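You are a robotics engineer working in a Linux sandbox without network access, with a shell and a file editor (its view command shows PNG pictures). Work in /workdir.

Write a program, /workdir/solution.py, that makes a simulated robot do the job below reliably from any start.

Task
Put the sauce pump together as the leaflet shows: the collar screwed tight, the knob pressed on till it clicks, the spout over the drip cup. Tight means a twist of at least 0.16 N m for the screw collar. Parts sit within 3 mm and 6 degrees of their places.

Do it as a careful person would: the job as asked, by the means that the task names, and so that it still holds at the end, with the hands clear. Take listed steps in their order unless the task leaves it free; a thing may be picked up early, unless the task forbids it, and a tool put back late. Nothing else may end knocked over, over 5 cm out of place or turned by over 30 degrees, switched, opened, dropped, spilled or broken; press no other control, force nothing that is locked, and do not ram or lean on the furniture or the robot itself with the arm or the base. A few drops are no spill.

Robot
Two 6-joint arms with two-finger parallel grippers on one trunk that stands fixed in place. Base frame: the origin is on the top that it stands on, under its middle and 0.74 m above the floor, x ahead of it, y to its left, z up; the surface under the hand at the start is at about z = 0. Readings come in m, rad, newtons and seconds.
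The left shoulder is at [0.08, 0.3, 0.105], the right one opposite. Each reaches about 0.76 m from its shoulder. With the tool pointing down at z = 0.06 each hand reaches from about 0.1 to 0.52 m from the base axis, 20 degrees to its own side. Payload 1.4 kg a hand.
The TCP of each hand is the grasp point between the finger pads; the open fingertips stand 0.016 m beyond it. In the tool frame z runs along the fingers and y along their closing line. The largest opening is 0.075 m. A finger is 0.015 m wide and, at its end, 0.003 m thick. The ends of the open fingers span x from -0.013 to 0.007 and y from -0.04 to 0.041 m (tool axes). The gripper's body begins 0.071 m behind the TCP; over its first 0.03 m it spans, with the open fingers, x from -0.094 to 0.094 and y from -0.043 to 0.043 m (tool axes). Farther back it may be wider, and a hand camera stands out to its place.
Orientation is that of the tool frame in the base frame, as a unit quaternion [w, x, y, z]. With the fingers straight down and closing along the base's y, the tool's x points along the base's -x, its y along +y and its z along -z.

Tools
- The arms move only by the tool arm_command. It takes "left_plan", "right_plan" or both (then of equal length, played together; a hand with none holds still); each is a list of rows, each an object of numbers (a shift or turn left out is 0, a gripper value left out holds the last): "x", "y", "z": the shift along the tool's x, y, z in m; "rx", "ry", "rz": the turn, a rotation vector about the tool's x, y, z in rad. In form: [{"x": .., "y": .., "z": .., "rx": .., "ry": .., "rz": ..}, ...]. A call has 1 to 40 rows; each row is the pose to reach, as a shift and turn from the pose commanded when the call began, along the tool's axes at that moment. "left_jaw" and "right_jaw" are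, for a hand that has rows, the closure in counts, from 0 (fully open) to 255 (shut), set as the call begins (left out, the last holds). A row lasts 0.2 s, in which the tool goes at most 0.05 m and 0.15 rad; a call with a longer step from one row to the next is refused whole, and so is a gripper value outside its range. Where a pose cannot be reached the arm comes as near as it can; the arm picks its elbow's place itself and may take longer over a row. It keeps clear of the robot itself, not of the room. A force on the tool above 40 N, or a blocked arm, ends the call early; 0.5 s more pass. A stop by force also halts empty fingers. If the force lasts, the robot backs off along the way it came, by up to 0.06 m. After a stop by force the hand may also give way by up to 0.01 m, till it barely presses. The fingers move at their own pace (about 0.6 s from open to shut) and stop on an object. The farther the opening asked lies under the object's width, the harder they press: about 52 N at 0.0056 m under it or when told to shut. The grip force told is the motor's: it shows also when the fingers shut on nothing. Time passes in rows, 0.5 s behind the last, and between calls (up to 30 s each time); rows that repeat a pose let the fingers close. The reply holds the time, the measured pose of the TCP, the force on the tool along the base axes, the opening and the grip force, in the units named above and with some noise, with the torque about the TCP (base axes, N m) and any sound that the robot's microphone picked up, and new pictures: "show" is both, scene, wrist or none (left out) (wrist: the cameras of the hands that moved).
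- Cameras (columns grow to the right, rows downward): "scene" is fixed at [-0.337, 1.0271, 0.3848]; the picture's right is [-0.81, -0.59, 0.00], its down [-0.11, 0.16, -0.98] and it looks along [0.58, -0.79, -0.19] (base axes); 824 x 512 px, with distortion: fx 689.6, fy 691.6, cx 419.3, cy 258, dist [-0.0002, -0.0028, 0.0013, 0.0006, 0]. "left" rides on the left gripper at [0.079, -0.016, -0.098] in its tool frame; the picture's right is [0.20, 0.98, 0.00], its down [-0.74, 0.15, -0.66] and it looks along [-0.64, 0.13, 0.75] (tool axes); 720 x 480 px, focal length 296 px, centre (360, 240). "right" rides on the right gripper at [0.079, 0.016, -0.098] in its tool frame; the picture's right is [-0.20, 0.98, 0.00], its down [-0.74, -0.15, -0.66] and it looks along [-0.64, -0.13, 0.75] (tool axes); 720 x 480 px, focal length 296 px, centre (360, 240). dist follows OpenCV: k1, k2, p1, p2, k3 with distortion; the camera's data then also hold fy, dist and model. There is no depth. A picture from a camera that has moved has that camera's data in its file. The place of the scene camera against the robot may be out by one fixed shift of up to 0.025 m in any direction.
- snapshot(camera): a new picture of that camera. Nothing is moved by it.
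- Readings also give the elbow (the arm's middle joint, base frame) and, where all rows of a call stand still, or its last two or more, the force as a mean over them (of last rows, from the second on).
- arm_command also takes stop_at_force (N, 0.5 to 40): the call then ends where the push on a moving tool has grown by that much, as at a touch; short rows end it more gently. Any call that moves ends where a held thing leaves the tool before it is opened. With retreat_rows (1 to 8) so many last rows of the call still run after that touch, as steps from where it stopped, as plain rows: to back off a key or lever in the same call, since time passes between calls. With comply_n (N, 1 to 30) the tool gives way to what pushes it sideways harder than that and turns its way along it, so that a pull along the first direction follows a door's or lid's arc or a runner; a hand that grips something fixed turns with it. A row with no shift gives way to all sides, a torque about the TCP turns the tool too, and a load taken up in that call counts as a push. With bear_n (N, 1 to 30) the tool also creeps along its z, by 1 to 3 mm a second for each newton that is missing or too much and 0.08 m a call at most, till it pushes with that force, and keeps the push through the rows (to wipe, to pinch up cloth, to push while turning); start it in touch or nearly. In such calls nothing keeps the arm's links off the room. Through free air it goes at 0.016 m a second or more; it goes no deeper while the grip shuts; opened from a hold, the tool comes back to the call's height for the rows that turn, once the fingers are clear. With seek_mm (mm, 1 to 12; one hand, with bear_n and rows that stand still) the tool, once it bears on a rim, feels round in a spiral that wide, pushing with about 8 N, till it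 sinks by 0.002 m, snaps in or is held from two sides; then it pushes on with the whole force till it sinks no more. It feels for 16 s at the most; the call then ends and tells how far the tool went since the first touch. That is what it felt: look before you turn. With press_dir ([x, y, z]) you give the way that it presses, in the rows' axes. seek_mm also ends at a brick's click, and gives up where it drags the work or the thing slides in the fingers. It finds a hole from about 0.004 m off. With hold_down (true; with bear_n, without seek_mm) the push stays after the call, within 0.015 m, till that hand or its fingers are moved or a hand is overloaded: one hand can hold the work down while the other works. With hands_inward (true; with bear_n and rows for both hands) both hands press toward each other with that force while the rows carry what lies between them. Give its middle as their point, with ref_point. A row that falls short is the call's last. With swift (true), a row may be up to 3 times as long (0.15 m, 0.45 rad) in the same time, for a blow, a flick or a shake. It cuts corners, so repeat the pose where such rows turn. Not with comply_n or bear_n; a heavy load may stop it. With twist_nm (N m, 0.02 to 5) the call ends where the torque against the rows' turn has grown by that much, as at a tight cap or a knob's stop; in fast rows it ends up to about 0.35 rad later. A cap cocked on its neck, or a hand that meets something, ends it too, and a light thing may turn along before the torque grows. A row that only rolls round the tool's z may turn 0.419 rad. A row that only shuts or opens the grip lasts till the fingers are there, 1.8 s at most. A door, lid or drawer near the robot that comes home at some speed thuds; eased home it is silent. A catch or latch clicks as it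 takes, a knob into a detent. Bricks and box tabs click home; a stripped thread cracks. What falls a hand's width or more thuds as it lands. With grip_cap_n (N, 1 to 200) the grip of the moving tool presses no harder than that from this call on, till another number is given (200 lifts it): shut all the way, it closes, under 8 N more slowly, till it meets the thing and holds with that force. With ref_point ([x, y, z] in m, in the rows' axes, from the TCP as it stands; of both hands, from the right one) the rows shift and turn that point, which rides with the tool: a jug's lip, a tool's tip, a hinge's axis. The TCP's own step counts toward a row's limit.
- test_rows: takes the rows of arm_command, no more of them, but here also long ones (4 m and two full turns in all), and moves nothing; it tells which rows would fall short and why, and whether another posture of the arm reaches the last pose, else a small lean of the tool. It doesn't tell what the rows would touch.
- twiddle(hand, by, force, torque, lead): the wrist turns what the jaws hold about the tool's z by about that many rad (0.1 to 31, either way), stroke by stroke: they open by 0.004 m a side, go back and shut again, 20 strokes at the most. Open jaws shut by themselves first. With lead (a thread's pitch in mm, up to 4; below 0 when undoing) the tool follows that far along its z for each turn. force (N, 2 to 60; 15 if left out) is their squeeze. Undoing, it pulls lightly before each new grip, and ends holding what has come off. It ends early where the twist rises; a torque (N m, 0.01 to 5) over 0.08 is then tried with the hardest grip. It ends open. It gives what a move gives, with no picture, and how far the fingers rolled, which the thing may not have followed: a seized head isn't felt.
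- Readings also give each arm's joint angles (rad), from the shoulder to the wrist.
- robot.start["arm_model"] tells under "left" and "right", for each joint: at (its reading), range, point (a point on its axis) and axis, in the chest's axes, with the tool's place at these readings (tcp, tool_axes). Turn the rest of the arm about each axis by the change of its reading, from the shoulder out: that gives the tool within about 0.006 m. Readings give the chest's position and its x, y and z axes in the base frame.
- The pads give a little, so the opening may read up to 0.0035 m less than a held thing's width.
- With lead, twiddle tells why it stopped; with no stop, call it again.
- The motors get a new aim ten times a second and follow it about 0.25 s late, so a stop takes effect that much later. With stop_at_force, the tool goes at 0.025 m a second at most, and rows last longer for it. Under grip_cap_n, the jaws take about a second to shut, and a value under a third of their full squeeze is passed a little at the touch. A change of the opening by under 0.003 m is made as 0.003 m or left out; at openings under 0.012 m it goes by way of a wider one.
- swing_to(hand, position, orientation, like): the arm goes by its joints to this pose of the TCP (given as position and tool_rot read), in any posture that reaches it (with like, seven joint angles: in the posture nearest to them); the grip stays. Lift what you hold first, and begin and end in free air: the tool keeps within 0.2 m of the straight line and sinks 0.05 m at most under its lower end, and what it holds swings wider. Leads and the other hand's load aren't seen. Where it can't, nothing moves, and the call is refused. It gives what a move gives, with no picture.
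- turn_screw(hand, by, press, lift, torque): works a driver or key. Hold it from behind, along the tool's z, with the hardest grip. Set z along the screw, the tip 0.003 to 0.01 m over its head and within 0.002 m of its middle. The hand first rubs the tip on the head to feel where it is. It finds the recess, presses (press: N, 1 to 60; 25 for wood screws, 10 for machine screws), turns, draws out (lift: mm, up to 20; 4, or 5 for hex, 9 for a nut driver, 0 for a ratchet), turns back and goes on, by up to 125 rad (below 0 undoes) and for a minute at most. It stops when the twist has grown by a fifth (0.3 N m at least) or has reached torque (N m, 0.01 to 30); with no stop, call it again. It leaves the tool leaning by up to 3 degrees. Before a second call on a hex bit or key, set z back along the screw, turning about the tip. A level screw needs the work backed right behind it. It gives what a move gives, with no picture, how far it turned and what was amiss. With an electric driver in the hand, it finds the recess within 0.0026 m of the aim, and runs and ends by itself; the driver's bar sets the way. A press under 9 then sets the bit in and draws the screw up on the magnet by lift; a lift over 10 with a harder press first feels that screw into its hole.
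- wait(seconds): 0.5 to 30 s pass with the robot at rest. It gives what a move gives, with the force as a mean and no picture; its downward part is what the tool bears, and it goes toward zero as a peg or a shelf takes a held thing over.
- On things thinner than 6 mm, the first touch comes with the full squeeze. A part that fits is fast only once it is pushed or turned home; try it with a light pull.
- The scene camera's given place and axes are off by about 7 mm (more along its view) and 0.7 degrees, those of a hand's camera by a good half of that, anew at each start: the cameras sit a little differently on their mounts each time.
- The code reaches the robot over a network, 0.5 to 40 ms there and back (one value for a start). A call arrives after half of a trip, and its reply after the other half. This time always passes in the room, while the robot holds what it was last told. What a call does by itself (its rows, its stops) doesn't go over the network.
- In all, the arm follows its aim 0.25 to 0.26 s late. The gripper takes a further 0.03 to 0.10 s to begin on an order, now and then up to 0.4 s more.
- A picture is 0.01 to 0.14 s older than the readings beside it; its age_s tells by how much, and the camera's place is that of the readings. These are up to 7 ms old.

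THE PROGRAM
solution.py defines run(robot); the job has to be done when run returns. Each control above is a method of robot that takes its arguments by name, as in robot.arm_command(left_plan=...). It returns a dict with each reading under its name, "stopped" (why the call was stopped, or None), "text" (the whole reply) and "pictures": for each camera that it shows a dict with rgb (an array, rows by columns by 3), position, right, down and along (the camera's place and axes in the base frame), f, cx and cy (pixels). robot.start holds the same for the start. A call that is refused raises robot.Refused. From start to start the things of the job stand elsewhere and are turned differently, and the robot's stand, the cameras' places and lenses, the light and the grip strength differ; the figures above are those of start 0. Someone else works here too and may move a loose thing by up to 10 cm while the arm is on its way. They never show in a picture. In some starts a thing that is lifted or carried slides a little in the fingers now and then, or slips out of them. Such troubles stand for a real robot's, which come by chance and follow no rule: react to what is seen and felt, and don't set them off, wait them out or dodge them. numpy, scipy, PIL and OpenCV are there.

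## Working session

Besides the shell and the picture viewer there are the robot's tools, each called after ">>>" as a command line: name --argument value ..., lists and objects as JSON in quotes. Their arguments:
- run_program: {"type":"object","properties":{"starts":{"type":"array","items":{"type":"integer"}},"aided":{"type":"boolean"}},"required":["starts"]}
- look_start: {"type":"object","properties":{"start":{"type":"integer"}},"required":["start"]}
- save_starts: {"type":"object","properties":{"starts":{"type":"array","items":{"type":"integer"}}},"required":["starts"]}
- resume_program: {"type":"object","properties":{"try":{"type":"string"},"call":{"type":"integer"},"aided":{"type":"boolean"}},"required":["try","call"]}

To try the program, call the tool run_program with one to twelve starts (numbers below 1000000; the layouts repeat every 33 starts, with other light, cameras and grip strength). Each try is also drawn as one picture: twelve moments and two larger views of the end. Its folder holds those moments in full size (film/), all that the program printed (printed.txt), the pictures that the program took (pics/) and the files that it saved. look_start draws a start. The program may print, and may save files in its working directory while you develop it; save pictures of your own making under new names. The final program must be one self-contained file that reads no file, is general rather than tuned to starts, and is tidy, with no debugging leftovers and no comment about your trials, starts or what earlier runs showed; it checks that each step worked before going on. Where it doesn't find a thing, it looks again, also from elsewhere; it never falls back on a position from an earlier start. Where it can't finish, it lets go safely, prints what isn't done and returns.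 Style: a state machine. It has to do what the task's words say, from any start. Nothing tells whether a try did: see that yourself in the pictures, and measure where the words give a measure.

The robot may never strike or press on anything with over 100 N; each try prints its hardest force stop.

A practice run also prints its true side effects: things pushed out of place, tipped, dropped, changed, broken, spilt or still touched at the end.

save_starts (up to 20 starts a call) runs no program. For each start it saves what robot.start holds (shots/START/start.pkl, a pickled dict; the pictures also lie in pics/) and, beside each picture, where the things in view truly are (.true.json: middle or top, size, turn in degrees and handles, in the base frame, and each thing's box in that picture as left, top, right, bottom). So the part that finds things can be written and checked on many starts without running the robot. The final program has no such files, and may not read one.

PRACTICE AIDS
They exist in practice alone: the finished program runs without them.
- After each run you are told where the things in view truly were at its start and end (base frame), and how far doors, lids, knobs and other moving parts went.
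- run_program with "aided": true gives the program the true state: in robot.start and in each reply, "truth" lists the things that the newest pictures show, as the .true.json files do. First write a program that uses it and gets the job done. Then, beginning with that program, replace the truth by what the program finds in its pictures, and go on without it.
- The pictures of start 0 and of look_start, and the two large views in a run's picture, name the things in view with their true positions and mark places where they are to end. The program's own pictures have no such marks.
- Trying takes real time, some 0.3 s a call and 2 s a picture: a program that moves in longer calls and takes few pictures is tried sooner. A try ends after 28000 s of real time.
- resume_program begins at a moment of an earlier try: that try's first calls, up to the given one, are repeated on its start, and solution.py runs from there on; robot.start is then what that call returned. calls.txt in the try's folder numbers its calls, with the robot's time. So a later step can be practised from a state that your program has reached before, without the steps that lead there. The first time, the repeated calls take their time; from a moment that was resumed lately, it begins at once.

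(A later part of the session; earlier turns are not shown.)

View /tmp/v/a.png

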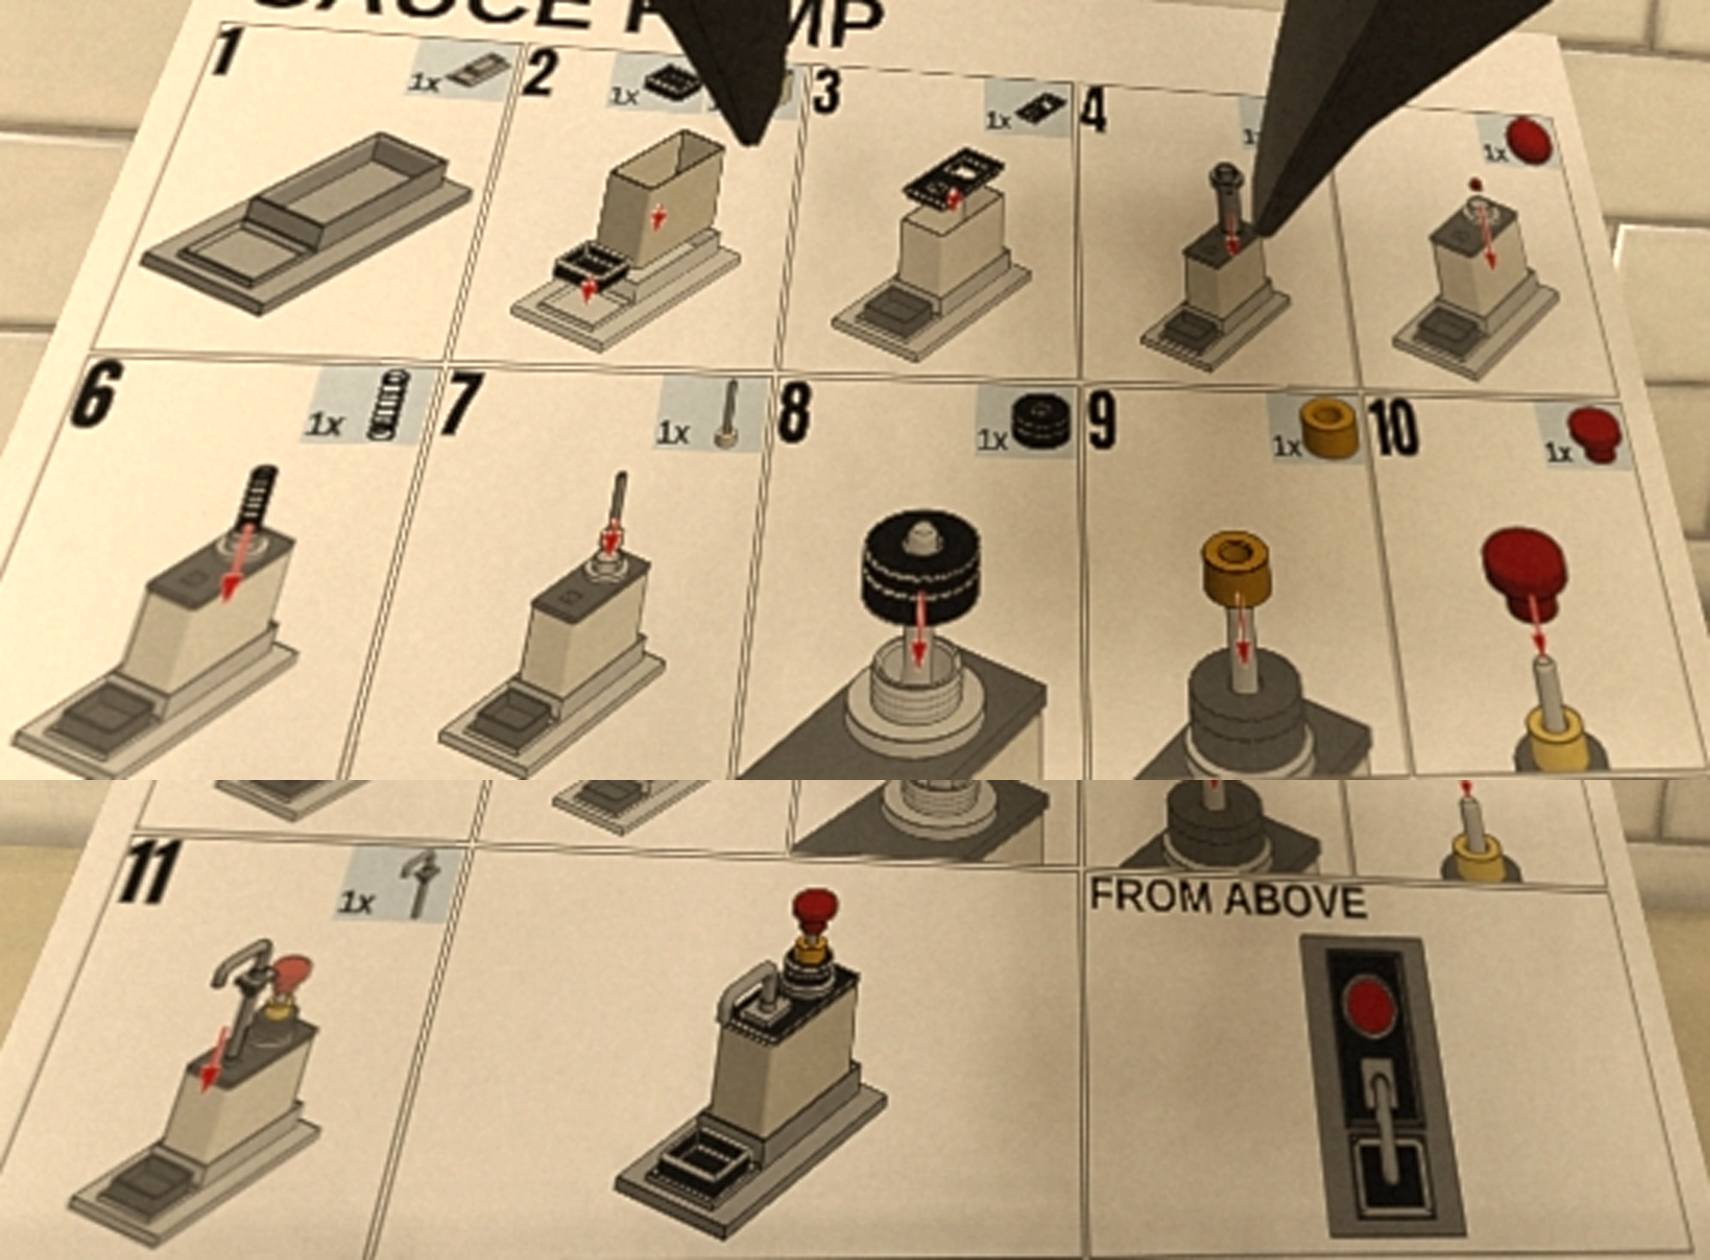

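```bash
cd /workdir
cat > dev/base0.py <<'E'
import numpy as np, time, pickle, cv2
from scipy.spatial.transform import Rotation as Rot
np.set_printoptions(precision=4,suppress=True,linewidth=160)
def q2R(q): return Rot.from_quat([q[1],q[2],q[3],q[0]]).as_matrix()
def R2q(R):
    q=Rot.from_matrix(R).as_quat(); return [float(q[3]),float(q[0]),float(q[1]),float(q[2])]
def rv(w): return cv2.Rodrigues(np.asarray(w,float))[0]
def logR(R): return Rot.from_matrix(R).as_rotvec()
def T_(R=None,p=None):
    T=np.eye(4)
    if R is not None: T[:3,:3]=R
    if p is not None: T[:3,3]=p
    return T
def inv(T): return T_(T[:3,:3].T,-T[:3,:3].T@T[:3,3])
SG={'left':1,'right':-1}
LO=np.array([-2.583,-1.5358,0.035,-1.5358,0.035,-2.059]);HI=np.array([3.019,2.059,3.054,1.5358,3.106,2.059])
Q0=np.array([0,0,np.pi/2,0,np.pi/2,0])
def geom(side):
    s=SG[side];y=.3*s
    P=np.array([[.06,y,.064],[.08,y,.105],[.08,y,.369],[.325,y,.429],[.399,y,.429],[.4343,y,.429]])
    A=np.array([[0,0,-s],[0,1,0],[0,1,0],[0,1,0],[0,0,s],[-s,0,0]],float)
    return P,A,T_(np.array([[0,0,1],[0,1,0],[-1,0,0]],float),[.5653,y,.385])
def fk(side,q,full=False):
    P,A,M=geom(side);T=np.eye(4);Ps=[];As=[];Ts=[]
    for i in range(6):
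        Ps.append(T[:3,:3]@P[i]+T[:3,3]);As.append(T[:3,:3]@A[i])
        r=rv(A[i]*(q[i]-Q0[i]));T=T@T_(r,P[i]-r@P[i]);Ts.append(T)
    if full: return T@M,np.array(Ps),np.array(As),Ts
    return T@M
def jac(side,q):
    T,P,A,_=fk(side,q,True)
    return np.vstack([np.cross(A,T[:3,3]-P).T,A.T])
def ik(side,T):
    s=SG[side];R=T[:3,:3];W=T[:3,3]-.044*R[:,0]-.1663*R[:,2]-[.06,.3*s,.105]
    a=np.arctan2(W[1],W[0]);Rl=rv([0,0,-a])@R;z=Rl[:,2]
    yaw=np.arcsin(np.clip(z[1],-1,1));pitch=np.arctan2(-z[2],z[0])
    if pitch<-np.pi/2: pitch+=2*np.pi
    Rr=(rv([0,pitch,0])@rv([0,0,yaw])).T@Rl
    roll=np.arctan2(Rr[2,1],Rr[1,1])
    u=np.hypot(W[0],W[1])-.02-.074*np.cos(pitch);v=W[2]+.074*np.sin(pitch)
    l1=.264;l2=np.hypot(.245,.06);d=np.hypot(u,v)
    c=(d*d-l1*l1-l2*l2)/(2*l1*l2)
    if abs(c)>1: return None
    e=np.arccos(c);q2=np.arctan2(u,v)-np.arctan2(l2*np.sin(e),l1+l2*np.cos(e))
    q3=e+np.arctan2(.06,.245)
    return np.array([-s*a,q2,q3,pitch-q2-q3+np.pi/2,np.pi/2+s*yaw,-s*roll])
def ok(q,m=0.02): return q is not None and (q>LO+m).all() and (q<HI-m).all()
DOWN=np.diag([-1.,1,-1])
def ori(yaw,tilt): return rv([0,0,np.radians(yaw)])@rv([0,-np.radians(tilt),0])@DOWN
CAM={'left':T_(np.array([[.20,.98,0],[-.74,.15,-.66],[-.64,.13,.75]]).T,[.079,-.016,-.098]),
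     'right':T_(np.array([[-.20,.98,0],[-.74,-.15,-.66],[-.64,-.13,.75]]).T,[.079,.016,-.098])}
for _T in CAM.values():
    _u,_,_v=np.linalg.svd(_T[:3,:3]);_T[:3,:3]=_u@_v
class Bot:
    def __init__(s,robot):
        s.r=robot;s.st=robot.start;s.log=[('start',{},robot.start)]
        s.cmd={h:s.pose(h) for h in SG}
    def call(s,name,**k):
        r=getattr(s.r,name)(**k);s.log.append((name,dict(k,cmd={h:s.cmd[h].copy() for h in SG}),r))
        if 'left_position' in r: s.st=r
        return r
    def pose(s,h): return T_(q2R(s.st[h+'_tool_rot']),s.st[h+'_position'])
    def q(s,h): return np.delete(np.array(s.st[h+'_joint angles']),2)
    def swing(s,h,T):
        s.cmd[h]=T.copy()
        return s.call('swing_to',hand=h,position=[float(v) for v in T[:3,3]],orientation=R2q(T[:3,:3]))
    def path(s,h,Ts,**k):
        r=None
        for i in range(0,len(Ts),40):
            C=inv(s.cmd[h]);rows=[]
            for T in Ts[i:i+40]:
                D=C@T;rows.append(dict(zip(('x','y','z','rx','ry','rz'),map(float,np.r_[D[:3,3],logR(D[:3,:3])]))))
            s.cmd[h]=Ts[i:i+40][-1].copy()
            r=s.call('arm_command',**{h+'_plan':rows},**k)
            if r['stopped'] or 'out of reach' in r['text']: print('!!',r['stopped'],[l for l in r['text'].split('\n') if 'reach' in l])
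        return r
    def line(s,h,T,v=.04,w=.12,hold=0,**k):
        C=s.cmd[h];d=T[:3,3]-C[:3,3];r=logR(C[:3,:3].T@T[:3,:3])
        n=int(max(np.linalg.norm(d)/v,np.linalg.norm(r)/w))+1
        return s.path(h,[T_(C[:3,:3]@rv(r*f/n),C[:3,3]+d*f/n) for f in range(1,n+1)]+[T]*hold,**k)
    def joints(s,h,q,hold=0,**k):
        q0=ik(h,s.cmd[h]);n=1
        while True:
            Ts=[fk(h,q0+(q-q0)*f/n) for f in range(n+1)]
            if all(np.linalg.norm(a[:3,3]-b[:3,3])<.045 and np.linalg.norm(logR(a[:3,:3].T@b[:3,:3]))<.14 for a,b in zip(Ts,Ts[1:])): break
            n+=1
        return s.path(h,Ts[1:]+Ts[-1:]*hold,**k)
    def save(s,name='log.pkl'): pickle.dump(s.log,open(name,'wb'))
E
cat > dev/t1.py <<'E'
import sys;sys.path.insert(0,'/workdir/dev')
from base0 import *
for s in (0,5,7):
    st=pickle.load(open(f'/workdir/shots/{s}/start.pkl','rb'))
    for h in SG:
        q=np.delete(np.array(st['arm_model'][h]['at']),2);T=fk(h,q)
        p=st['pictures'][h];C=T_(np.array([p['right'],p['down'],p['along']]).T,p['position'])
        print(h,T[:3,3]-st[h+'_position'],ik(h,T)-q,(inv(T)@C)[:3].ravel())
for tilt in (0,10,20,30,45,60):
    out=[]
    for r in np.arange(.1,.71,.05):
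        zs=[z for z in np.arange(0,.5,.005) if ok(ik('left',T_(ori(0,tilt),[.06+r,.3,z])))]
        out.append('%.2f:%s'%(r,'%.2f-%.2f'%(min(zs),max(zs)) if zs else '-'))
    print(tilt,' '.join(out))
E
python3 dev/t1.py
cat > solution.py <<'E'
import sys;sys.path.insert(0,'/workdir/dev')
from base0 import *
def run(robot):
    b=Bot(robot)
    h='left'
    T=T_(ori(0,30),[.42,.30,.22])
    b.swing(h,T); print(b.st['text'])
    def rep(tag):
        qc=ik(h,b.cmd[h]); print(tag,'dp',1e3*(b.pose(h)[:3,3]-b.cmd[h][:3,3]),'dq',1e3*(b.q(h)-qc),'F',b.st[h+'_wrist_force'],b.st['clock'])
    rep('swing')
    b.call('wait',seconds=1);rep('wait')
    b.call('wait',seconds=3);rep('wait')
    for ax in range(3):
        for d in [1]*6+[-1]*10+[1]*4:
            T=T.copy();T[ax,3]+=d*.001
            b.line(h,T);rep('ax%d %+d'%(ax,d))
    for ax in range(3):
        for d in [30,-30]:
            T=T.copy();T[ax,3]+=d*.001
            b.line(h,T);rep('ax%d %+d'%(ax,d))
            b.call('wait',seconds=1);rep('wait')
    b.save()
E
```

```text
left [ 0.0001  0.0002 -0.0002] [ 0. -0.  0. -0.  0.  0.] [ 0.2032 -0.7377 -0.6438  0.079   0.9792  0.1537  0.1329 -0.0163  0.0009 -0.6574  0.7535 -0.0982]
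right [ 0.     -0.     -0.0001] [ 0. -0.  0.  0.  0.  0.] [-0.2028 -0.7378 -0.6438  0.0784  0.9792 -0.1527 -0.1334  0.016   0.0002 -0.6575  0.7534 -0.0982]
left [-0.0001 -0.     -0.0001] [-0. -0.  0. -0.  0. -0.] [ 0.2026 -0.7381 -0.6436  0.0786  0.9792  0.1519  0.1341 -0.0158 -0.0012 -0.6573  0.7536 -0.0982]
right [-0.0001 -0.0001 -0.0001] [-0.  0. -0.  0.  0. -0.] [-0.2034 -0.7379 -0.6435  0.0791  0.9791 -0.1543 -0.1325  0.0161 -0.0015 -0.6571  0.7538 -0.0981]
left [-0.0003 -0.0001  0.    ] [ 0. -0.  0. -0.  0.  0.] [ 0.2026 -0.738  -0.6437  0.0792  0.9793  0.1523  0.1337 -0.0164 -0.0006 -0.6575  0.7535 -0.098 ]
right [-0.0001  0.0003 -0.0002] [ 0. -0.  0. -0.  0.  0.] [-0.2032 -0.7382 -0.6431  0.0783  0.9792 -0.1537 -0.1328  0.0159 -0.0008 -0.6567  0.7542 -0.0981]
0 0.10:0.00-0.14 0.15:0.00-0.16 0.20:0.00-0.17 0.25:0.00-0.17 0.30:0.00-0.16 0.35:0.00-0.14 0.40:0.00-0.10 0.45:0.00-0.04 0.50:- 0.55:- 0.60:- 0.65:- 0.70:-
10 0.10:0.00-0.16 0.15:0.00-0.19 0.20:0.00-0.21 0.25:0.00-0.21 0.30:0.00-0.21 0.35:0.00-0.20 0.40:0.00-0.17 0.45:0.00-0.12 0.50:0.00-0.04 0.55:- 0.60:- 0.65:- 0.70:-
20 0.10:0.00-0.18 0.15:0.00-0.22 0.20:0.00-0.24 0.25:0.00-0.26 0.30:0.00-0.26 0.35:0.00-0.24 0.40:0.00-0.23 0.45:0.00-0.19 0.50:0.00-0.14 0.55:0.00-0.03 0.60:- 0.65:- 0.70:-
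30 0.10:0.00-0.21 0.15:0.00-0.26 0.20:0.00-0.29 0.25:0.00-0.29 0.30:0.00-0.30 0.35:0.00-0.29 0.40:0.00-0.28 0.45:0.00-0.25 0.50:0.00-0.20 0.55:0.00-0.13 0.60:0.00-0.01 0.65:- 0.70:-
45 0.10:0.07-0.28 0.15:0.00-0.33 0.20:0.00-0.35 0.25:0.00-0.37 0.30:0.00-0.38 0.35:0.00-0.37 0.40:0.00-0.35 0.45:0.00-0.33 0.50:0.00-0.29 0.55:0.00-0.24 0.60:0.00-0.17 0.65:0.00-0.06 0.70:-
60 0.10:- 0.15:0.10-0.41 0.20:0.04-0.43 0.25:0.03-0.45 0.30:0.00-0.45 0.35:0.00-0.44 0.40:0.00-0.42 0.45:0.00-0.40 0.50:0.00-0.37 0.55:0.00-0.33 0.60:0.00-0.28 0.65:0.00-0.21 0.70:0.00-0.10
```

>>> run_program --starts '[0]'

```text
start 0: the program ran to its end; ended at 62 s after 75 calls; force stops 0; side effects: none; picture: runs/005_start0/film.png
truly, at the start (base frame, m): pump base middle [0.373, 0.062, 0.019], turned 89.0 degrees; sauce jar middle [0.244, 0.39, 0.05], turned 114.0 degrees; drip cup middle [0.136, 0.144, 0.01], turned 177.0 degrees; pump lid middle [0.505, 0.354, 0.007], turned -67.0 degrees; pump barrel middle [0.31, 0.194, 0.052], turned -157.0 degrees; valve ball middle [0.466, 0.178, 0.008], turned 24.0 degrees; pump plunger middle [0.289, -0.184, 0.043], turned -37.0 degrees; portion ring middle [0.445, -0.342, 0.007], turned -112.0 degrees; pump spout middle [0.394, -0.232, 0.077], turned -88.0 degrees; screw collar middle [0.257, -0.35, 0.009], turned 33.0 degrees; pump knob middle [0.127, -0.161, 0.014], turned -63.0 degrees; drying holder middle [0.41, -0.156, 0.029], turned -88.0 degrees; leaflet middle [0.607, 0.042, 0.133], turned -90.0 degrees
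truly, at the end (base frame, m): pump base middle [0.373, 0.062, 0.019], turned 89.0 degrees; sauce jar middle [0.244, 0.39, 0.05], turned 114.0 degrees; drip cup middle [0.136, 0.144, 0.01], turned 177.0 degrees; pump lid middle [0.505, 0.354, 0.007], turned -67.0 degrees; pump barrel middle [0.31, 0.194, 0.052], turned -157.0 degrees; valve ball middle [0.466, 0.178, 0.008], turned 24.0 degrees; pump spring middle [0.337, -0.064, 0.011], turned -95.0 degrees; pump plunger middle [0.289, -0.184, 0.043], turned -37.0 degrees; portion ring middle [0.445, -0.342, 0.007], turned -112.0 degrees; pump spout middle [0.394, -0.232, 0.077], turned -88.0 degrees; screw collar middle [0.257, -0.35, 0.009], turned 33.0 degrees; pump knob middle [0.127, -0.161, 0.014], turned -63.0 degrees; drying holder middle [0.41, -0.156, 0.029], turned -88.0 degrees; leaflet middle [0.607, 0.042, 0.133], turned -90.0 degrees
0.1] dq [-2.      1.5297 -2.2195  6.6959 -4.7963  3.    ] F [1.4, -0.1, 1.8] 40.6
ax2 -1 dp [-1.6 -0.8 -0.8] dq [ 0.      2.9163 -0.931   9.0209 -4.7963  3.    ] F [2.4, -0.4, 1.6] 41.4
ax2 -1 dp [-1.4 -0.3 -0.9] dq [-2.      4.2824 -3.6118 10.3355 -4.7963  3.    ] F [2.3, -0.5, 2.2] 42.1
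ax2 -1 dp [-1.5 -1.1 -1.5] dq [ 0.      3.6285 -2.2623 10.6399 -4.7963  3.    ] F [2.3, 0.2, 2.0] 42.8
ax2 -1 dp [-1.5 -0.5 -1.3] dq [-2.      4.9546 -2.8829 11.9344 -4.7963  3.    ] F [3.8, -0.1, 2.8] 43.5
ax2 -1 dp [-1.3 -0.3 -1.7] dq [-2.      4.2608 -3.4739  9.2192 -4.7963  2.    ] F [3.2, 0.0, 1.2] 44.2
ax2 -1 dp [-1.5 -1.5 -2. ] dq [ 2.      3.5475 -0.0359  8.4945 -4.7963  3.    ] F [2.9, 1.1, 2.6] 44.9
ax2 -1 dp [-1.  -1.  -1.2] dq [ 0.      4.8146 -3.5691  8.7606 -4.7963  3.    ] F [3.6, 0.5, 1.7] 45.6
ax2 +1 dp [-1.  -1.1 -1.9] dq [ 0.      3.5475  1.9641  4.4945 -4.7963  3.    ] F [2.9, 0.8, 1.8] 46.3
ax2 +1 dp [-0.4 -1.2 -2. ] dq [ 0.      2.2608  3.5261  0.2192 -4.7963  3.    ] F [-1.0, 0.4, -1.6] 47.0
ax2 +1 dp [ 0.5 -0.3 -1.3] dq [-2.      0.9546  4.1171 -4.0656 -4.7963  3.    ] F [-0.2, 0.6, -2.6] 47.7
ax2 +1 dp [ 1.2 -0.7 -1.2] dq [-2.     -0.3715  6.7377 -8.3601 -4.7963  3.    ] F [-0.8, -0.5, -2.3] 48.4
ax0 +30 dp [ 1.3 -1.   0.6] dq [  0.      -8.8104  11.9703 -17.1538  -4.7963   3.    ] F [-2.9, 0.3, -2.5] 49.1
wait dp [ 1.4 -0.8 -0.4] dq [  0.      -3.8104   8.9703 -12.1538  -4.7963   3.    ] F [-2.5, 0.3, -3.0] 50.6
ax0 -30 dp [ 0.  -0.8 -0.7] dq [ 0.      6.6285 -7.2623  9.6399 -4.7963  3.    ] F [1.6, 0.2, 1.9] 51.4
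wait dp [-0.8 -0.7 -1.8] dq [ 0.      5.6285 -4.2623  9.6399 -4.7963  3.    ] F [2.9, -0.2, 1.5] 52.9
ax1 +30 dp [-1.4  1.  -0.5] dq [ 0.9652  0.4813 -0.2931  6.8647 10.6327 16.304 ] F [1.0, -0.6, 0.7] 53.7
wait dp [-1.5  0.5 -0.9] dq [-1.0348  0.4813  0.7069  6.8647  5.6327 10.304 ] F [-1.2, -0.6, -0.2] 55.2
ax1 -30 dp [-1.1 -0.9 -1.3] dq [ -3.       3.6285  -2.2623   9.6399 -17.7963 -19.    ] F [3.4, -1.1, 1.6] 55.9
wait dp [-1.2 -1.1 -1.3] dq [ -0.       3.6285  -2.2623   9.6399 -10.7963  -7.    ] F [3.1, -0.2, 1.6] 57.4
ax2 +30 dp [ 6.2 -1.9  2.5] dq [  2.      -4.4173   6.4668 -35.0434  -8.7963  -5.    ] F [-2.9, 0.6, -1.8] 58.1
wait dp [ 1.3 -1.8  0.9] dq [ 2.     -1.4173  0.4668 -7.0434 -8.7963 -5.    ] F [-3.0, 0.2, -2.7] 59.6
ax2 -30 dp [-6.9 -2.  -3.3] dq [ 2.      3.6285 -0.2623 31.6399 -8.7963 -5.    ] F [3.1, 0.6, 0.9] 60.3
wait dp [-1.9 -1.3 -2.3] dq [-0.      1.6285  2.7377  7.6399 -8.7963 -5.    ] F [1.9, 0.1, 0.7] 61.8
```

```bash
cd /workdir; ls runs dev; cat runs/005_start0/printed.txt | cut -c1-150 | sed -n '1,80p'
```

```text
dev:
__pycache__
base0.py
kin0.py
t1.py

runs:
002_start1
004_start0
005_start0
clock: 1.0
left_position: [0.414, 0.2979, 0.2169]
left_tool_rot: [0.243, -0.001, 0.97, -0.004]
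left_wrist_force: [1.4, -0.7, 1.8]
left_ft_torque: [-0.03, 0.04, -0.01]
left_opening: 0.0749
left_grasp_force: 0.0
left_joint angles: [0.002, 0.079, 0.0, 1.403, 1.168, 1.564, 0.007]
left_elbow: [0.1011, 0.2999, 0.3679]
right_position: [0.3997, -0.2967, 0.1309]
right_tool_rot: [0.004, 0.004, 1.0, 0.004]
right_wrist_force: [0.5, -0.2, -0.7]
right_ft_torque: [0.01, 0.01, -0.01]
right_opening: 0.0749
right_grasp_force: 0.1
right_joint angles: [0.003, 0.435, 0.0, 1.271, 1.429, 1.562, 0.012]
right_elbow: [0.191, -0.2992, 0.345]
chest position: [-0.0, 0.0001, 0.1049]
chest axes: [[1.0, 0.0, 0.0], [0.0, 1.0, 0.0], [0.0, 0.0, 1.0]]
swing dp [-6.  -2.1 -3.1] dq [ 2.      5.6285 -4.2623 30.6399 -6.7963  7.    ] F [1.4, -0.7, 1.8] 1.0
wait dp [-1.4 -1.  -1.6] dq [-2.      3.6285 -0.2623  9.6399 -6.7963  7.    ] F [3.9, -0.4, 2.7] 2.5
wait dp [-1.5 -0.9 -1.6] dq [-2.      3.6285 -0.2623  9.6399 -6.7963  7.    ] F [2.3, 0.1, 2.0] 6.0
ax0 +1 dp [-1.9 -1.3 -0.8] dq [ 0.     -0.2711 -0.038   9.3152 -6.7963  7.    ] F [-2.5, -0.5, -1.7] 6.7
ax0 +1 dp [-1.6 -1.2 -0.3] dq [-2.      0.8226 -0.7895  6.9731 -6.7963  7.    ] F [-3.3, -0.7, -1.4] 7.4
ax0 +1 dp [-2.5 -1.2 -0.2] dq [-2.     -3.0906  1.4832  6.6135 -6.7963  7.    ] F [-3.2, 0.1, -2.4] 8.1
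ax0 +1 dp [-2.1 -1.1 -0.7] dq [-2.     -2.0106  2.7805  6.2362 -6.7963  7.    ] F [-2.9, -0.5, -2.6] 8.8
ax0 +1 dp [-2.2 -1.6 -0.3] dq [ 0.     -3.9377  2.1026  5.8413 -6.7963  7.    ] F [-2.6, -0.9, -2.4] 9.5
ax0 +1 dp [-2.2 -1.7 -0.6] dq [ 0.     -2.872   4.4496  5.4285 -6.7963  7.    ] F [-2.8, 0.6, -2.7] 10.2
ax0 -1 dp [-1.1 -1.2 -0.3] dq [ 0.      0.0623  0.1026  5.8413 -6.7963  7.    ] F [-0.6, -0.4, -0.8] 10.9
ax0 -1 dp [-1.  -1.2 -1.4] dq [-2.      3.9894 -1.2195  6.2362 -6.7963  7.    ] F [2.4, -0.6, 2.5] 11.6
ax0 -1 dp [-0.8 -1.3 -1.8] dq [-2.      3.9094 -1.5168  6.6135 -6.7963  7.    ] F [3.6, -0.3, 2.8] 12.3
ax0 -1 dp [-1.  -1.1 -1.4] dq [-2.      4.8226 -2.7895  6.9731 -6.7963  7.    ] F [3.0, -0.9, 3.2] 13.1
ax0 -1 dp [-0.5 -1.1 -1.8] dq [-2.      6.7289 -3.038   7.3152 -6.7963  7.    ] F [2.9, -0.1, 1.8] 13.8
ax0 -1 dp [-0.4 -1.1 -1.2] dq [-2.      6.6285 -6.2623  7.6399 -6.7963  7.    ] F [3.2, -0.1, 1.4] 14.5
ax0 -1 dp [-1.  -1.1 -1. ] dq [-2.      3.5215 -3.4627  9.9473 -6.7963  7.    ] F [2.2, -0.6, 1.8] 15.2
ax0 -1 dp [-0.9 -1.  -1.2] dq [-2.      4.408  -3.6394 10.2374 -6.7963  7.    ] F [2.8, -0.3, 2.3] 15.9
ax0 -1 dp [-1.2 -0.9 -1.7] dq [-2.      4.2882 -2.7926  8.5105 -6.7963  7.    ] F [2.8, -0.6, 2.5] 16.6
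ax0 -1 dp [-1.1 -1.  -1.1] dq [-2.      5.1621 -2.9224  8.7664 -6.7963  7.    ] F [3.0, -0.3, 2.1] 17.3
ax0 +1 dp [-2.1 -1.1 -1.3] dq [-2.      1.2882  1.2074  8.5105 -6.7963  7.    ] F [1.9, -0.3, 1.1] 18.0
ax0 +1 dp [-2.8 -1.5 -1.4] dq [ 0.     -0.592   3.3606  8.2374 -6.7963  7.    ] F [-3.2, -0.2, -2.6] 18.7
ax0 +1 dp [-1.8 -1.4  0. ] dq [ 0.     -1.4785 -1.4627  7.9473 -6.7963  7.    ] F [-3.9, -0.7, -2.1] 19.4
ax0 +1 dp [-2.  -1.7 -0.6] dq [ 0.     -1.3715  0.7377  7.6399 -6.7963  7.    ] F [-2.8, -0.2, -2.2] 20.1
ax1 +1 dp [-2.1 -1.6 -0.4] dq [ 1.175  -1.3784  0.7455  7.6368 -5.2088  7.7497] F [0.1, -0.2, -0.3] 20.8
ax1 +1 dp [-1.8 -1.4 -0.4] dq [ 1.35   -1.3989  0.7687  7.6276 -3.6213 10.4993] F [-0.2, -0.1, 1.2] 21.5
ax1 +1 dp [-1.9 -1.  -0.4] dq [-0.4751 -1.4331  0.8073  7.6122 -4.0339 10.2488] F [-0.1, 0.0, 1.1] 22.2
ax1 +1 dp [-1.8 -1.3 -0.6] dq [ 0.6995 -1.4809  0.8614  7.5907 -2.4467 10.9983] F [-2.0, 0.0, -1.2] 22.9
ax1 +1 dp [-1.5 -1.2 -0.1] dq [-0.1261 -0.5425 -0.069   7.563  -0.8596 11.7475] F [-3.0, -0.9, -2.5] 23.6
ax1 +1 dp [-1.5 -0.9 -0.1] dq [ 2.048  -0.6177  0.0161  7.5292  0.7273 11.4966] F [-0.2, -0.5, -0.3] 24.4
ax1 -1 dp [-1.5  0.  -0.1] dq [-1.1261 -0.5425 -0.069   7.563  -0.8596  8.7475] F [0.4, -0.4, 0.9] 25.1
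ax1 -1 dp [-1.6  0.1 -0.2] dq [-3.3005 -0.4809 -0.1386  7.5907 -2.4467  5.9983] F [0.3, 0.0, 1.7] 25.8
ax1 -1 dp [-1.5  0.2 -0.1] dq [-2.4751 -0.4331 -0.1927  5.6122 -4.0339  3.2488] F [-1.6, 0.4, -1.7] 26.5
ax1 -1 dp [-1.5 -0.2 -0.1] dq [-2.65   -0.3989 -0.2313  5.6276 -5.6213  0.4993] F [-0.7, 1.0, -0.8] 27.2
ax1 -1 dp [-1.6  0.3  0. ] dq [-3.825  -0.3784 -0.2545  5.6368 -5.2088 -2.2503] F [1.2, 0.1, 1.0] 27.9
ax1 -1 dp [-1.4 -0.8 -0.3] dq [ 0.     -0.3715 -0.2623  5.6399 -6.7963 -3.    ] F [-0.8, 1.1, -0.8] 28.6
ax1 -1 dp [-1.5 -0.5  0. ] dq [-1.175  -0.3784 -0.2545  5.6368 -8.3838 -5.7497] F [-0.8, 0.5, -1.5] 29.3
ax1 -1 dp [-1.5 -0.7 -0.4] dq [-1.35   -0.3989 -0.2313  5.6276 -9.9713 -7.4993] F [-0.7, 0.5, 1.3] 30.0
ax1 -1 dp [-1.5 -0.6  0. ] dq [-2.5249 -0.4331 -0.1927  5.6122 -9.5587 -6.2488] F [-2.5, 1.0, -3.3] 30.7
ax1 -1 dp [-1.6 -0.8  0. ] dq [ -2.6995  -0.4809  -0.1386   5.5907 -10.146   -7.9983] F [0.1, 0.9, 1.0] 31.5
ax1 +1 dp [-1.3 -1.5  0.4] dq [ 0.4751 -0.4331 -2.1927  5.6122 -8.5587 -5.2488] F [-2.5, -0.4, -2.7] 32.2
ax1 +1 dp [-1.4 -1.3  0.2] dq [ 0.65   -0.3989 -2.2313  5.6276 -6.9713 -2.4993] F [0.7, 0.7, 2.1] 32.9
ax1 +1 dp [-1.3 -1.1  0.6] dq [-0.175  -0.3784 -2.2545  5.6368 -6.3838  0.2503] F [1.1, -0.3, 1.0] 33.6
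ax1 +1 dp [-1.5 -1.3  0.3] dq [ 2.     -0.3715 -2.2623  5.6399 -4.7963  3.    ] F [1.6, 0.1, 2.1] 34.3
ax2 +1 dp [-1.2 -0.1 -0.8] dq [-2.     -1.7176  3.3882  1.3355 -4.7963  2.    ] F [-2.0, -0.1, -2.6] 35.0
ax2 +1 dp [-0.3 -0.3  0.1] dq [-2.     -3.0837  4.069  -0.9791 -4.7963  3.    ] F [-2.3, -0.5, -3.3] 35.7
ax2 +1 dp [ 0.4 -1.   0.6] dq [ 0.     -4.4703  4.7805 -5.3041 -4.7963  3.    ] F [-2.3, -0.2, -1.8] 36.4
ax2 +1 dp [ 1.5 -1.   1. ] dq [ 0.     -1.8773 -0.4769 -7.6397 -4.7963  3.    ] F [-3.6, -0.7, -2.2] 37.1
ax2 +1 dp [ 0.8 -0.6  0.5] dq [ 0.     -3.305   3.2973 -6.9862 -4.7963  3.    ] F [-2.0, -0.1, -2.8] 37.8
ax2 +1 dp [ 1.5 -0.9  0.6] dq [ 0.     -1.7535  2.1035 -9.3438 -4.7963  3.    ] F [-3.3, 0.4, -3.2] 38.5
ax2 -1 dp [ 1.1 -0.4  1.9] dq [-2.     -0.305  -4.7027 -1.9862 -4.7963  3.    ] F [0.9, 0.4, 1.2] 39.2
ax2 -1 dp [ 0.5 -1.   1.9] dq [ 0.      1.1227 -7.4769  2.3603 -4.7963  3.    ] F [0.8, -0.4, 1.2] 39.9
ax2 -1 dp [-0.8 -0.4 -0.1] dq [-2.      1.5297 -2.2195  6.6959 -4.7963  3.    ] F [1.4, -0.1, 1.8] 40.6
ax2 -1 dp [-1.6 -0.8 -0.8] dq [ 0.      2.9163 -0.931   9.0209 -4.7963  3.    ] F [2.4, -0.4, 1.6] 41.4
ax2 -1 dp [-1.4 -0.3 -0.9] dq [-2.      4.2824 -3.6118 10.3355 -4.7963  3.    ] F [2.3, -0.5, 2.2] 42.1
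ax2 -1 dp [-1.5 -1.1 -1.5] dq [ 0.      3.6285 -2.2623 10.6399 -4.7963  3.    ] F [2.3, 0.2, 2.0] 42.8
ax2 -1 dp [-1.5 -0.5 -1.3] dq [-2.      4.9546 -2.8829 11.9344 -4.7963  3.    ] F [3.8, -0.1, 2.8] 43.5
ax2 -1 dp [-1.3 -0.3 -1.7] dq [-2.      4.2608 -3.4739  9.2192 -4.7963  2.    ] F [3.2, 0.0, 1.2] 44.2
ax2 -1 dp [-1.5 -1.5 -2. ] dq [ 2.      3.5475 -0.0359  8.4945 -4.7963  3.    ] F [2.9, 1.1, 2.6] 44.9
ax2 -1 dp [-1.  -1.  -1.2] dq [ 0.      4.8146 -3.5691  8.7606 -4.7963  3.    ] F [3.6, 0.5, 1.7] 45.6
ax2 +1 dp [-1.  -1.1 -1.9] dq [ 0.      3.5475  1.9641  4.4945 -4.7963  3.    ] F [2.9, 0.8, 1.8] 46.3
ax2 +1 dp [-0.4 -1.2 -2. ] dq [ 0.      2.2608  3.5261  0.2192 -4.7963  3.    ] F [-1.0, 0.4, -1.6] 47.0
```

```bash
cd /workdir
python3 - <<'E'
import cv2,numpy as np
def z(f,x0,y0,x1,y1,k):
    im=cv2.imread(f)[y0:y1,x0:x1].astype(np.float32)/255
    return (cv2.resize(im,None,fx=k,fy=k,interpolation=cv2.INTER_CUBIC).clip(0,1)**0.5*255).astype(np.uint8)
a=z('shots/6/pics/000_scene.png',130,90,350,380,2.5)
b=z('shots/17/pics/000_scene.png',110,0,330,290,2.5)
c=z('shots/20/pics/000_scene.png',400,20,620,310,2.5)
cv2.imwrite('/tmp/v/a.png',np.hstack([a,b,c]))
E
```

```text
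(no output)
```

View /tmp/v/a.png

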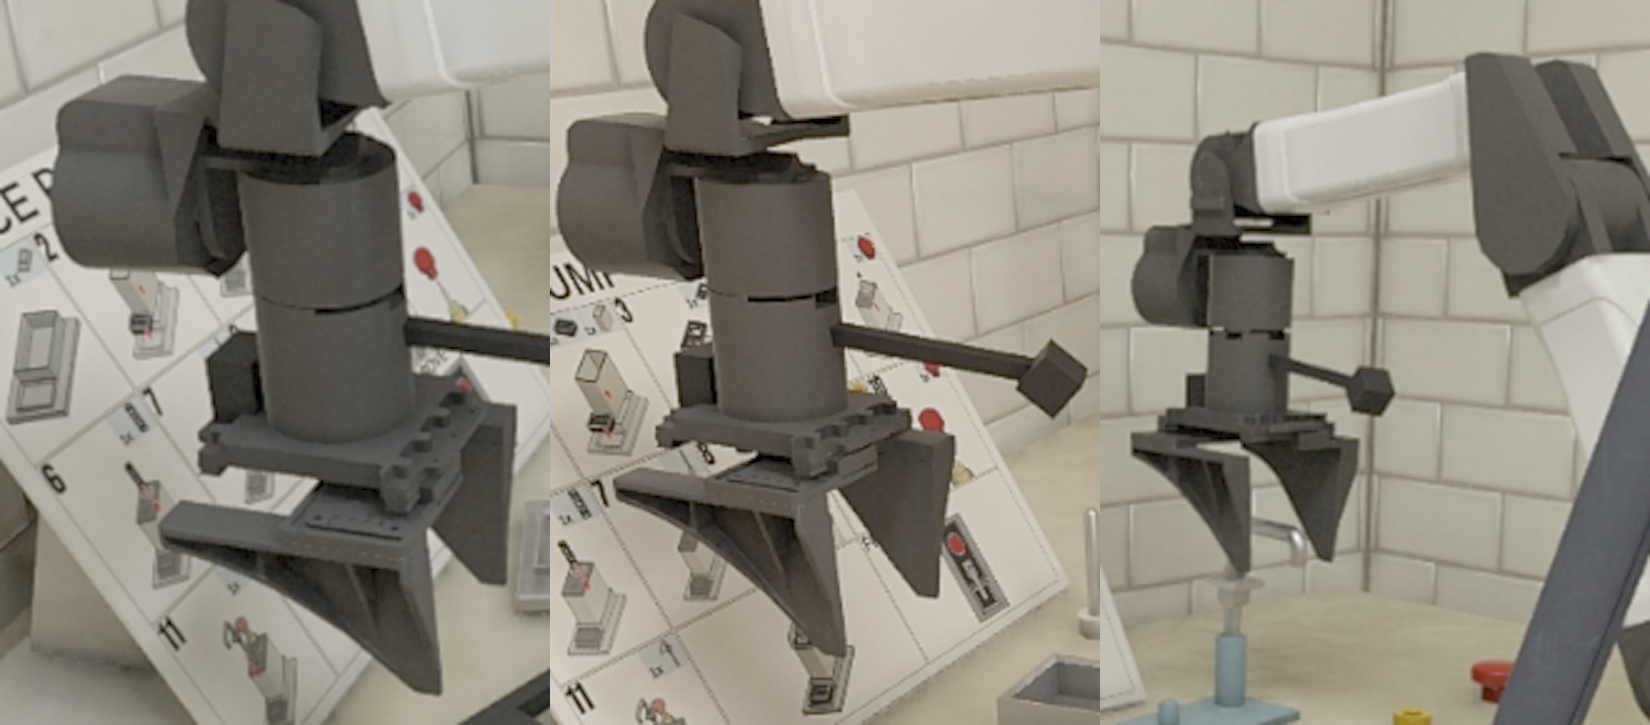

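```bash
cd /workdir; cat > dev/expl.py <<'E'
from base0 import *
import json
def handpts(h):
    P=[]
    for s in (1,-1):
        for f in np.linspace(0,1,6):
            z=.016-.08*f
            for x in (-.013-.08*f*f,.007+.015*f):
                for y in (.036,.042+.04*f): P.append([x,s*y,z])
    for x in (-.09,-.045,0):
        for y in (-.045,0,.045):
            for z in (-.07,-.1,-.15,-.2): P.append([x,y,z])
    for d in np.eye(3):
        P+= [CAM[h][:3,3]+.025*d,CAM[h][:3,3]-.025*d]
    P+=[[-.12,0,-.14],[-.12,0,-.2]]
    return np.array(P)
def clear(h,T,things):
    P=handpts(h)@T[:3,:3].T+T[:3,3];d=P[:,2].min()
    for t in things:
        L=(P-t['centre'])@rv([0,0,np.radians(t['yaw'])]);e=np.abs(L)-np.array(t['size'])/2
        dd=np.linalg.norm(np.maximum(e,0),axis=1)+np.minimum(e.max(1),0)
        if t['name']=='leaflet':
            n=np.array([0,-.265,.17]);n/=np.linalg.norm(n)
            dd=np.maximum(dd,(L-[0,-.0965,-.133])@n)
        d=min(d,dd.min())
    return min(d,(np.hypot(P[:,0],P[:,1])-.06).min())
def view(h,P,dist,yaw,tilt,pix=(360,110),side=0):
    R=ori(yaw,tilt)@rv([np.radians(side),0,0]);ray=np.array([(pix[0]-360)/295.5,(pix[1]-240)/295.5,1]);ray/=np.linalg.norm(ray)
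    return T_(R,np.array(P)-R@(CAM[h][:3,3]+CAM[h][:3,:3]@ray*dist))
def high(h,q,things):
    a=-SG[h]*q[0];return ik(h,T_(ori(np.degrees(a),30),[.06+.27*np.cos(a),.3*SG[h]+.27*np.sin(a),.28]))
def free(h,qa,qb,things,m=.02):
    n=int(np.abs(qa-qb).max()/.05)+2
    return all(clear(h,fk(h,qa+(qb-qa)*f),things)>m for f in np.linspace(0,1,n)[1:])
def goto(b,h,T,things,**k):
    q=ik(h,T);q0=ik(h,b.cmd[h])
    for way in ([],[high(h,q0,things)],[high(h,q,things)],[high(h,q0,things),high(h,q,things)]):
        qs=[q0]+way+[q]
        if all(free(h,a,c,things) for a,c in zip(qs,qs[1:])):
            for w in way: b.joints(h,w)
            b.joints(h,q,hold=4,**k);return True
    return False
def rise(b,h):
    T=b.pose(h);yaw=np.degrees(np.arctan2(-T[1,0],-T[0,0]))
    b.swing(h,T_(ori(yaw,8),T[:3,3]+[0,0,.05]))
    b.line(h,T_(ori(yaw,25),T[:3,3]+[0,0,.12]))
def park(b,h,things):
    a=SG[h]*np.radians(50);goto(b,h,T_(ori(np.degrees(a),30),[.06+.25*np.cos(a),.3*SG[h]+.25*np.sin(a),.27]),things)
E
cat > solution.py <<'E'
import sys;sys.path.insert(0,'/workdir/dev')
from expl import *
def run(robot):
    b=Bot(robot);things=robot.start['truth'];rng=np.random.default_rng(0)
    for h in SG: rise(b,h);park(b,h,things)
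    for h in SG:
        for t in things:
            c=np.array(t['centre'])
            if t['name']=='leaflet' or (t['name']!='pump base' and (c[1]>0.0)!=(h=='left')): continue
            az=np.degrees(np.arctan2(c[1]-.3*SG[h],c[0]-.06));n=0
            big=max(t['size'])
            for dy,tilt,pix in ((0,0,(360,120)),(0,35,(345,130)),(70,10,(360,120)),(-70,10,(360,120)),(50,50,(360,130)),(-50,50,(360,130)),(0,65,(360,130))):
                for d in np.arange(.10+big*.3,.3,.015):
                    T=view(h,c,d,az+dy,tilt,pix)
                    if ok(ik(h,T),.05) and clear(h,T,things)>.025 and goto(b,h,T,things):
                        b.call('wait',seconds=.5);b.call('snapshot',camera=h);b.log[-1][1]['what']=t['name'];n+=1;break
            print(h,t['name'],n)
        park(b,h,things)
    b.save()
E
```

```text
(no output)
```

>>> run_program --starts '[4]' --aided true

```text
start 4: the program ran to its end; ended at 271 s after 206 calls; force stops 13, the hardest at 94 N; side effects: pu spout is still touched; picture: runs/006_start4/film.png
truly, at the start (base frame, m): pump base middle [0.245, 0.05, 0.019], turned 68.0 degrees; sauce jar middle [0.427, 0.396, 0.05], turned -84.0 degrees; drip cup middle [0.237, 0.379, 0.01], turned -164.0 degrees; pump lid middle [0.352, 0.247, 0.007], turned -76.0 degrees; pump barrel middle [0.235, 0.247, 0.052], turned 133.0 degrees; valve ball middle [0.147, -0.277, 0.008], turned -123.0 degrees; pump spring middle [0.417, -0.112, 0.031], turned -20.0 degrees; pump plunger middle [0.496, -0.206, 0.043], turned -87.0 degrees; portion ring middle [0.428, -0.281, 0.007], turned 47.0 degrees; pump spout middle [0.327, -0.241, 0.077], turned -54.0 degrees; screw collar middle [0.453, 0.068, 0.009], turned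 -71.0 degrees; pump knob middle [0.422, -0.354, 0.014], turned 148.0 degrees; drying holder middle [0.3, -0.169, 0.029], turned -56.0 degrees; leaflet middle [0.599, 0.059, 0.133], turned -90.0 degrees
truly, at the end (base frame, m): pump base middle [0.245, 0.05, 0.019], turned 68.0 degrees; sauce jar middle [0.503, 0.511, 0.05], turned -94.0 degrees; drip cup middle [0.237, 0.379, 0.01], turned -164.0 degrees; pump lid middle [0.364, 0.267, 0.007], turned -73.0 degrees; pump barrel middle [0.235, 0.247, 0.052], turned 133.0 degrees; valve ball middle [0.147, -0.277, 0.008], turned -123.0 degrees; pump spring middle [0.417, -0.112, 0.031], turned -20.0 degrees; pump plunger middle [0.496, -0.206, 0.043], turned -87.0 degrees; portion ring middle [0.498, -0.405, 0.007], turned 73.0 degrees; screw collar middle [0.453, 0.068, 0.009], turned -71.0 degrees; pump knob middle [0.461, -0.464, 0.014], turned -158.0 degrees; drying holder middle [0.411, -0.429, 0.029], turned -85.0 degrees
e shoulder); short by 0.008 m and 0.105 rad)']
!! None ['right hand out of reach, approached as far as the arm can: row 1 (row 1: joint 4 at its end (1 is at the shoulder); short by 0.01 m and 0.105 rad)']
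!! None ['right hand out of reach, approached as far as the arm can: row 2 (row 2: joint 4 at its end (1 is at the shoulder); short by 0.01 m and 0.07 rad)']
right pump spout 4
!! stopped in row 2 (right hand): the force on the tool passed its limit at 43 N (the readings are from after the stop); the commanded pose is now the measured one ['right hand out of reach, approached as far as the arm can: row 1 (row 1: joint 4 at its end (1 is at the shoulder); short by 0.042 m and 0.122 rad)']
!! stopped in row 2 (right hand): the force on the tool passed its limit at 53 N (the readings are from after the stop); the commanded pose is now the measured one []
!! None ['right hand out of reach, approached as far as the arm can: row 1 (row 1: joint 4 at its end (1 is at the shoulder); short by 0.004 m and 0.14 rad)']
!! None ['right hand out of reach, approached as far as the arm can: row 1 (row 1: joint 4 at its end (1 is at the shoulder); short by 0.027 m and 0.122 rad)']
!! stopped in row 3 (right hand): the force on the tool passed its limit at 68 N (the readings are from after the stop); the commanded pose is now the measured one []
!! None ['right hand out of reach, approached as far as the arm can: row 1 (row 1: joint 4 at its end (1 is at the shoulder); short by 0.006 m and 0.122 rad)']
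right pump knob 4
!! None ['right hand out of reach, approached as far as the arm can: row 1 (row 1: joint 4 at its end (1 is at the shoulder); short by 0.021 m and 0.122 rad)']
!! None ['right hand out of reach, approached as far as the arm can: row 1 (row 1: joint 4 at its end (1 is at the shoulder); short by 0.037 m and 0.14 rad)']
!! None ["right hand out of reach, approached as far as the arm can: row 3 (row 3: the arm would meet the robot's body; short by 0.011 m and 0.017 rad)"]
!! stopped in row 6 (right hand): the force on the tool passed its limit at 40 N (the readings are from after the stop); the commanded pose is now the measured one []
!! None ["right hand out of reach, approached as far as the arm can: row 1 (row 1: the arm would meet the robot's body; short by 0.007 m and 0.035 rad)"]
right drying holder 3
!! None ["right hand out of reach, approached as far as the arm can: row 1 (row 1: the arm would meet the robot's body; short by 0.014 m and 0.105 rad)"]
```

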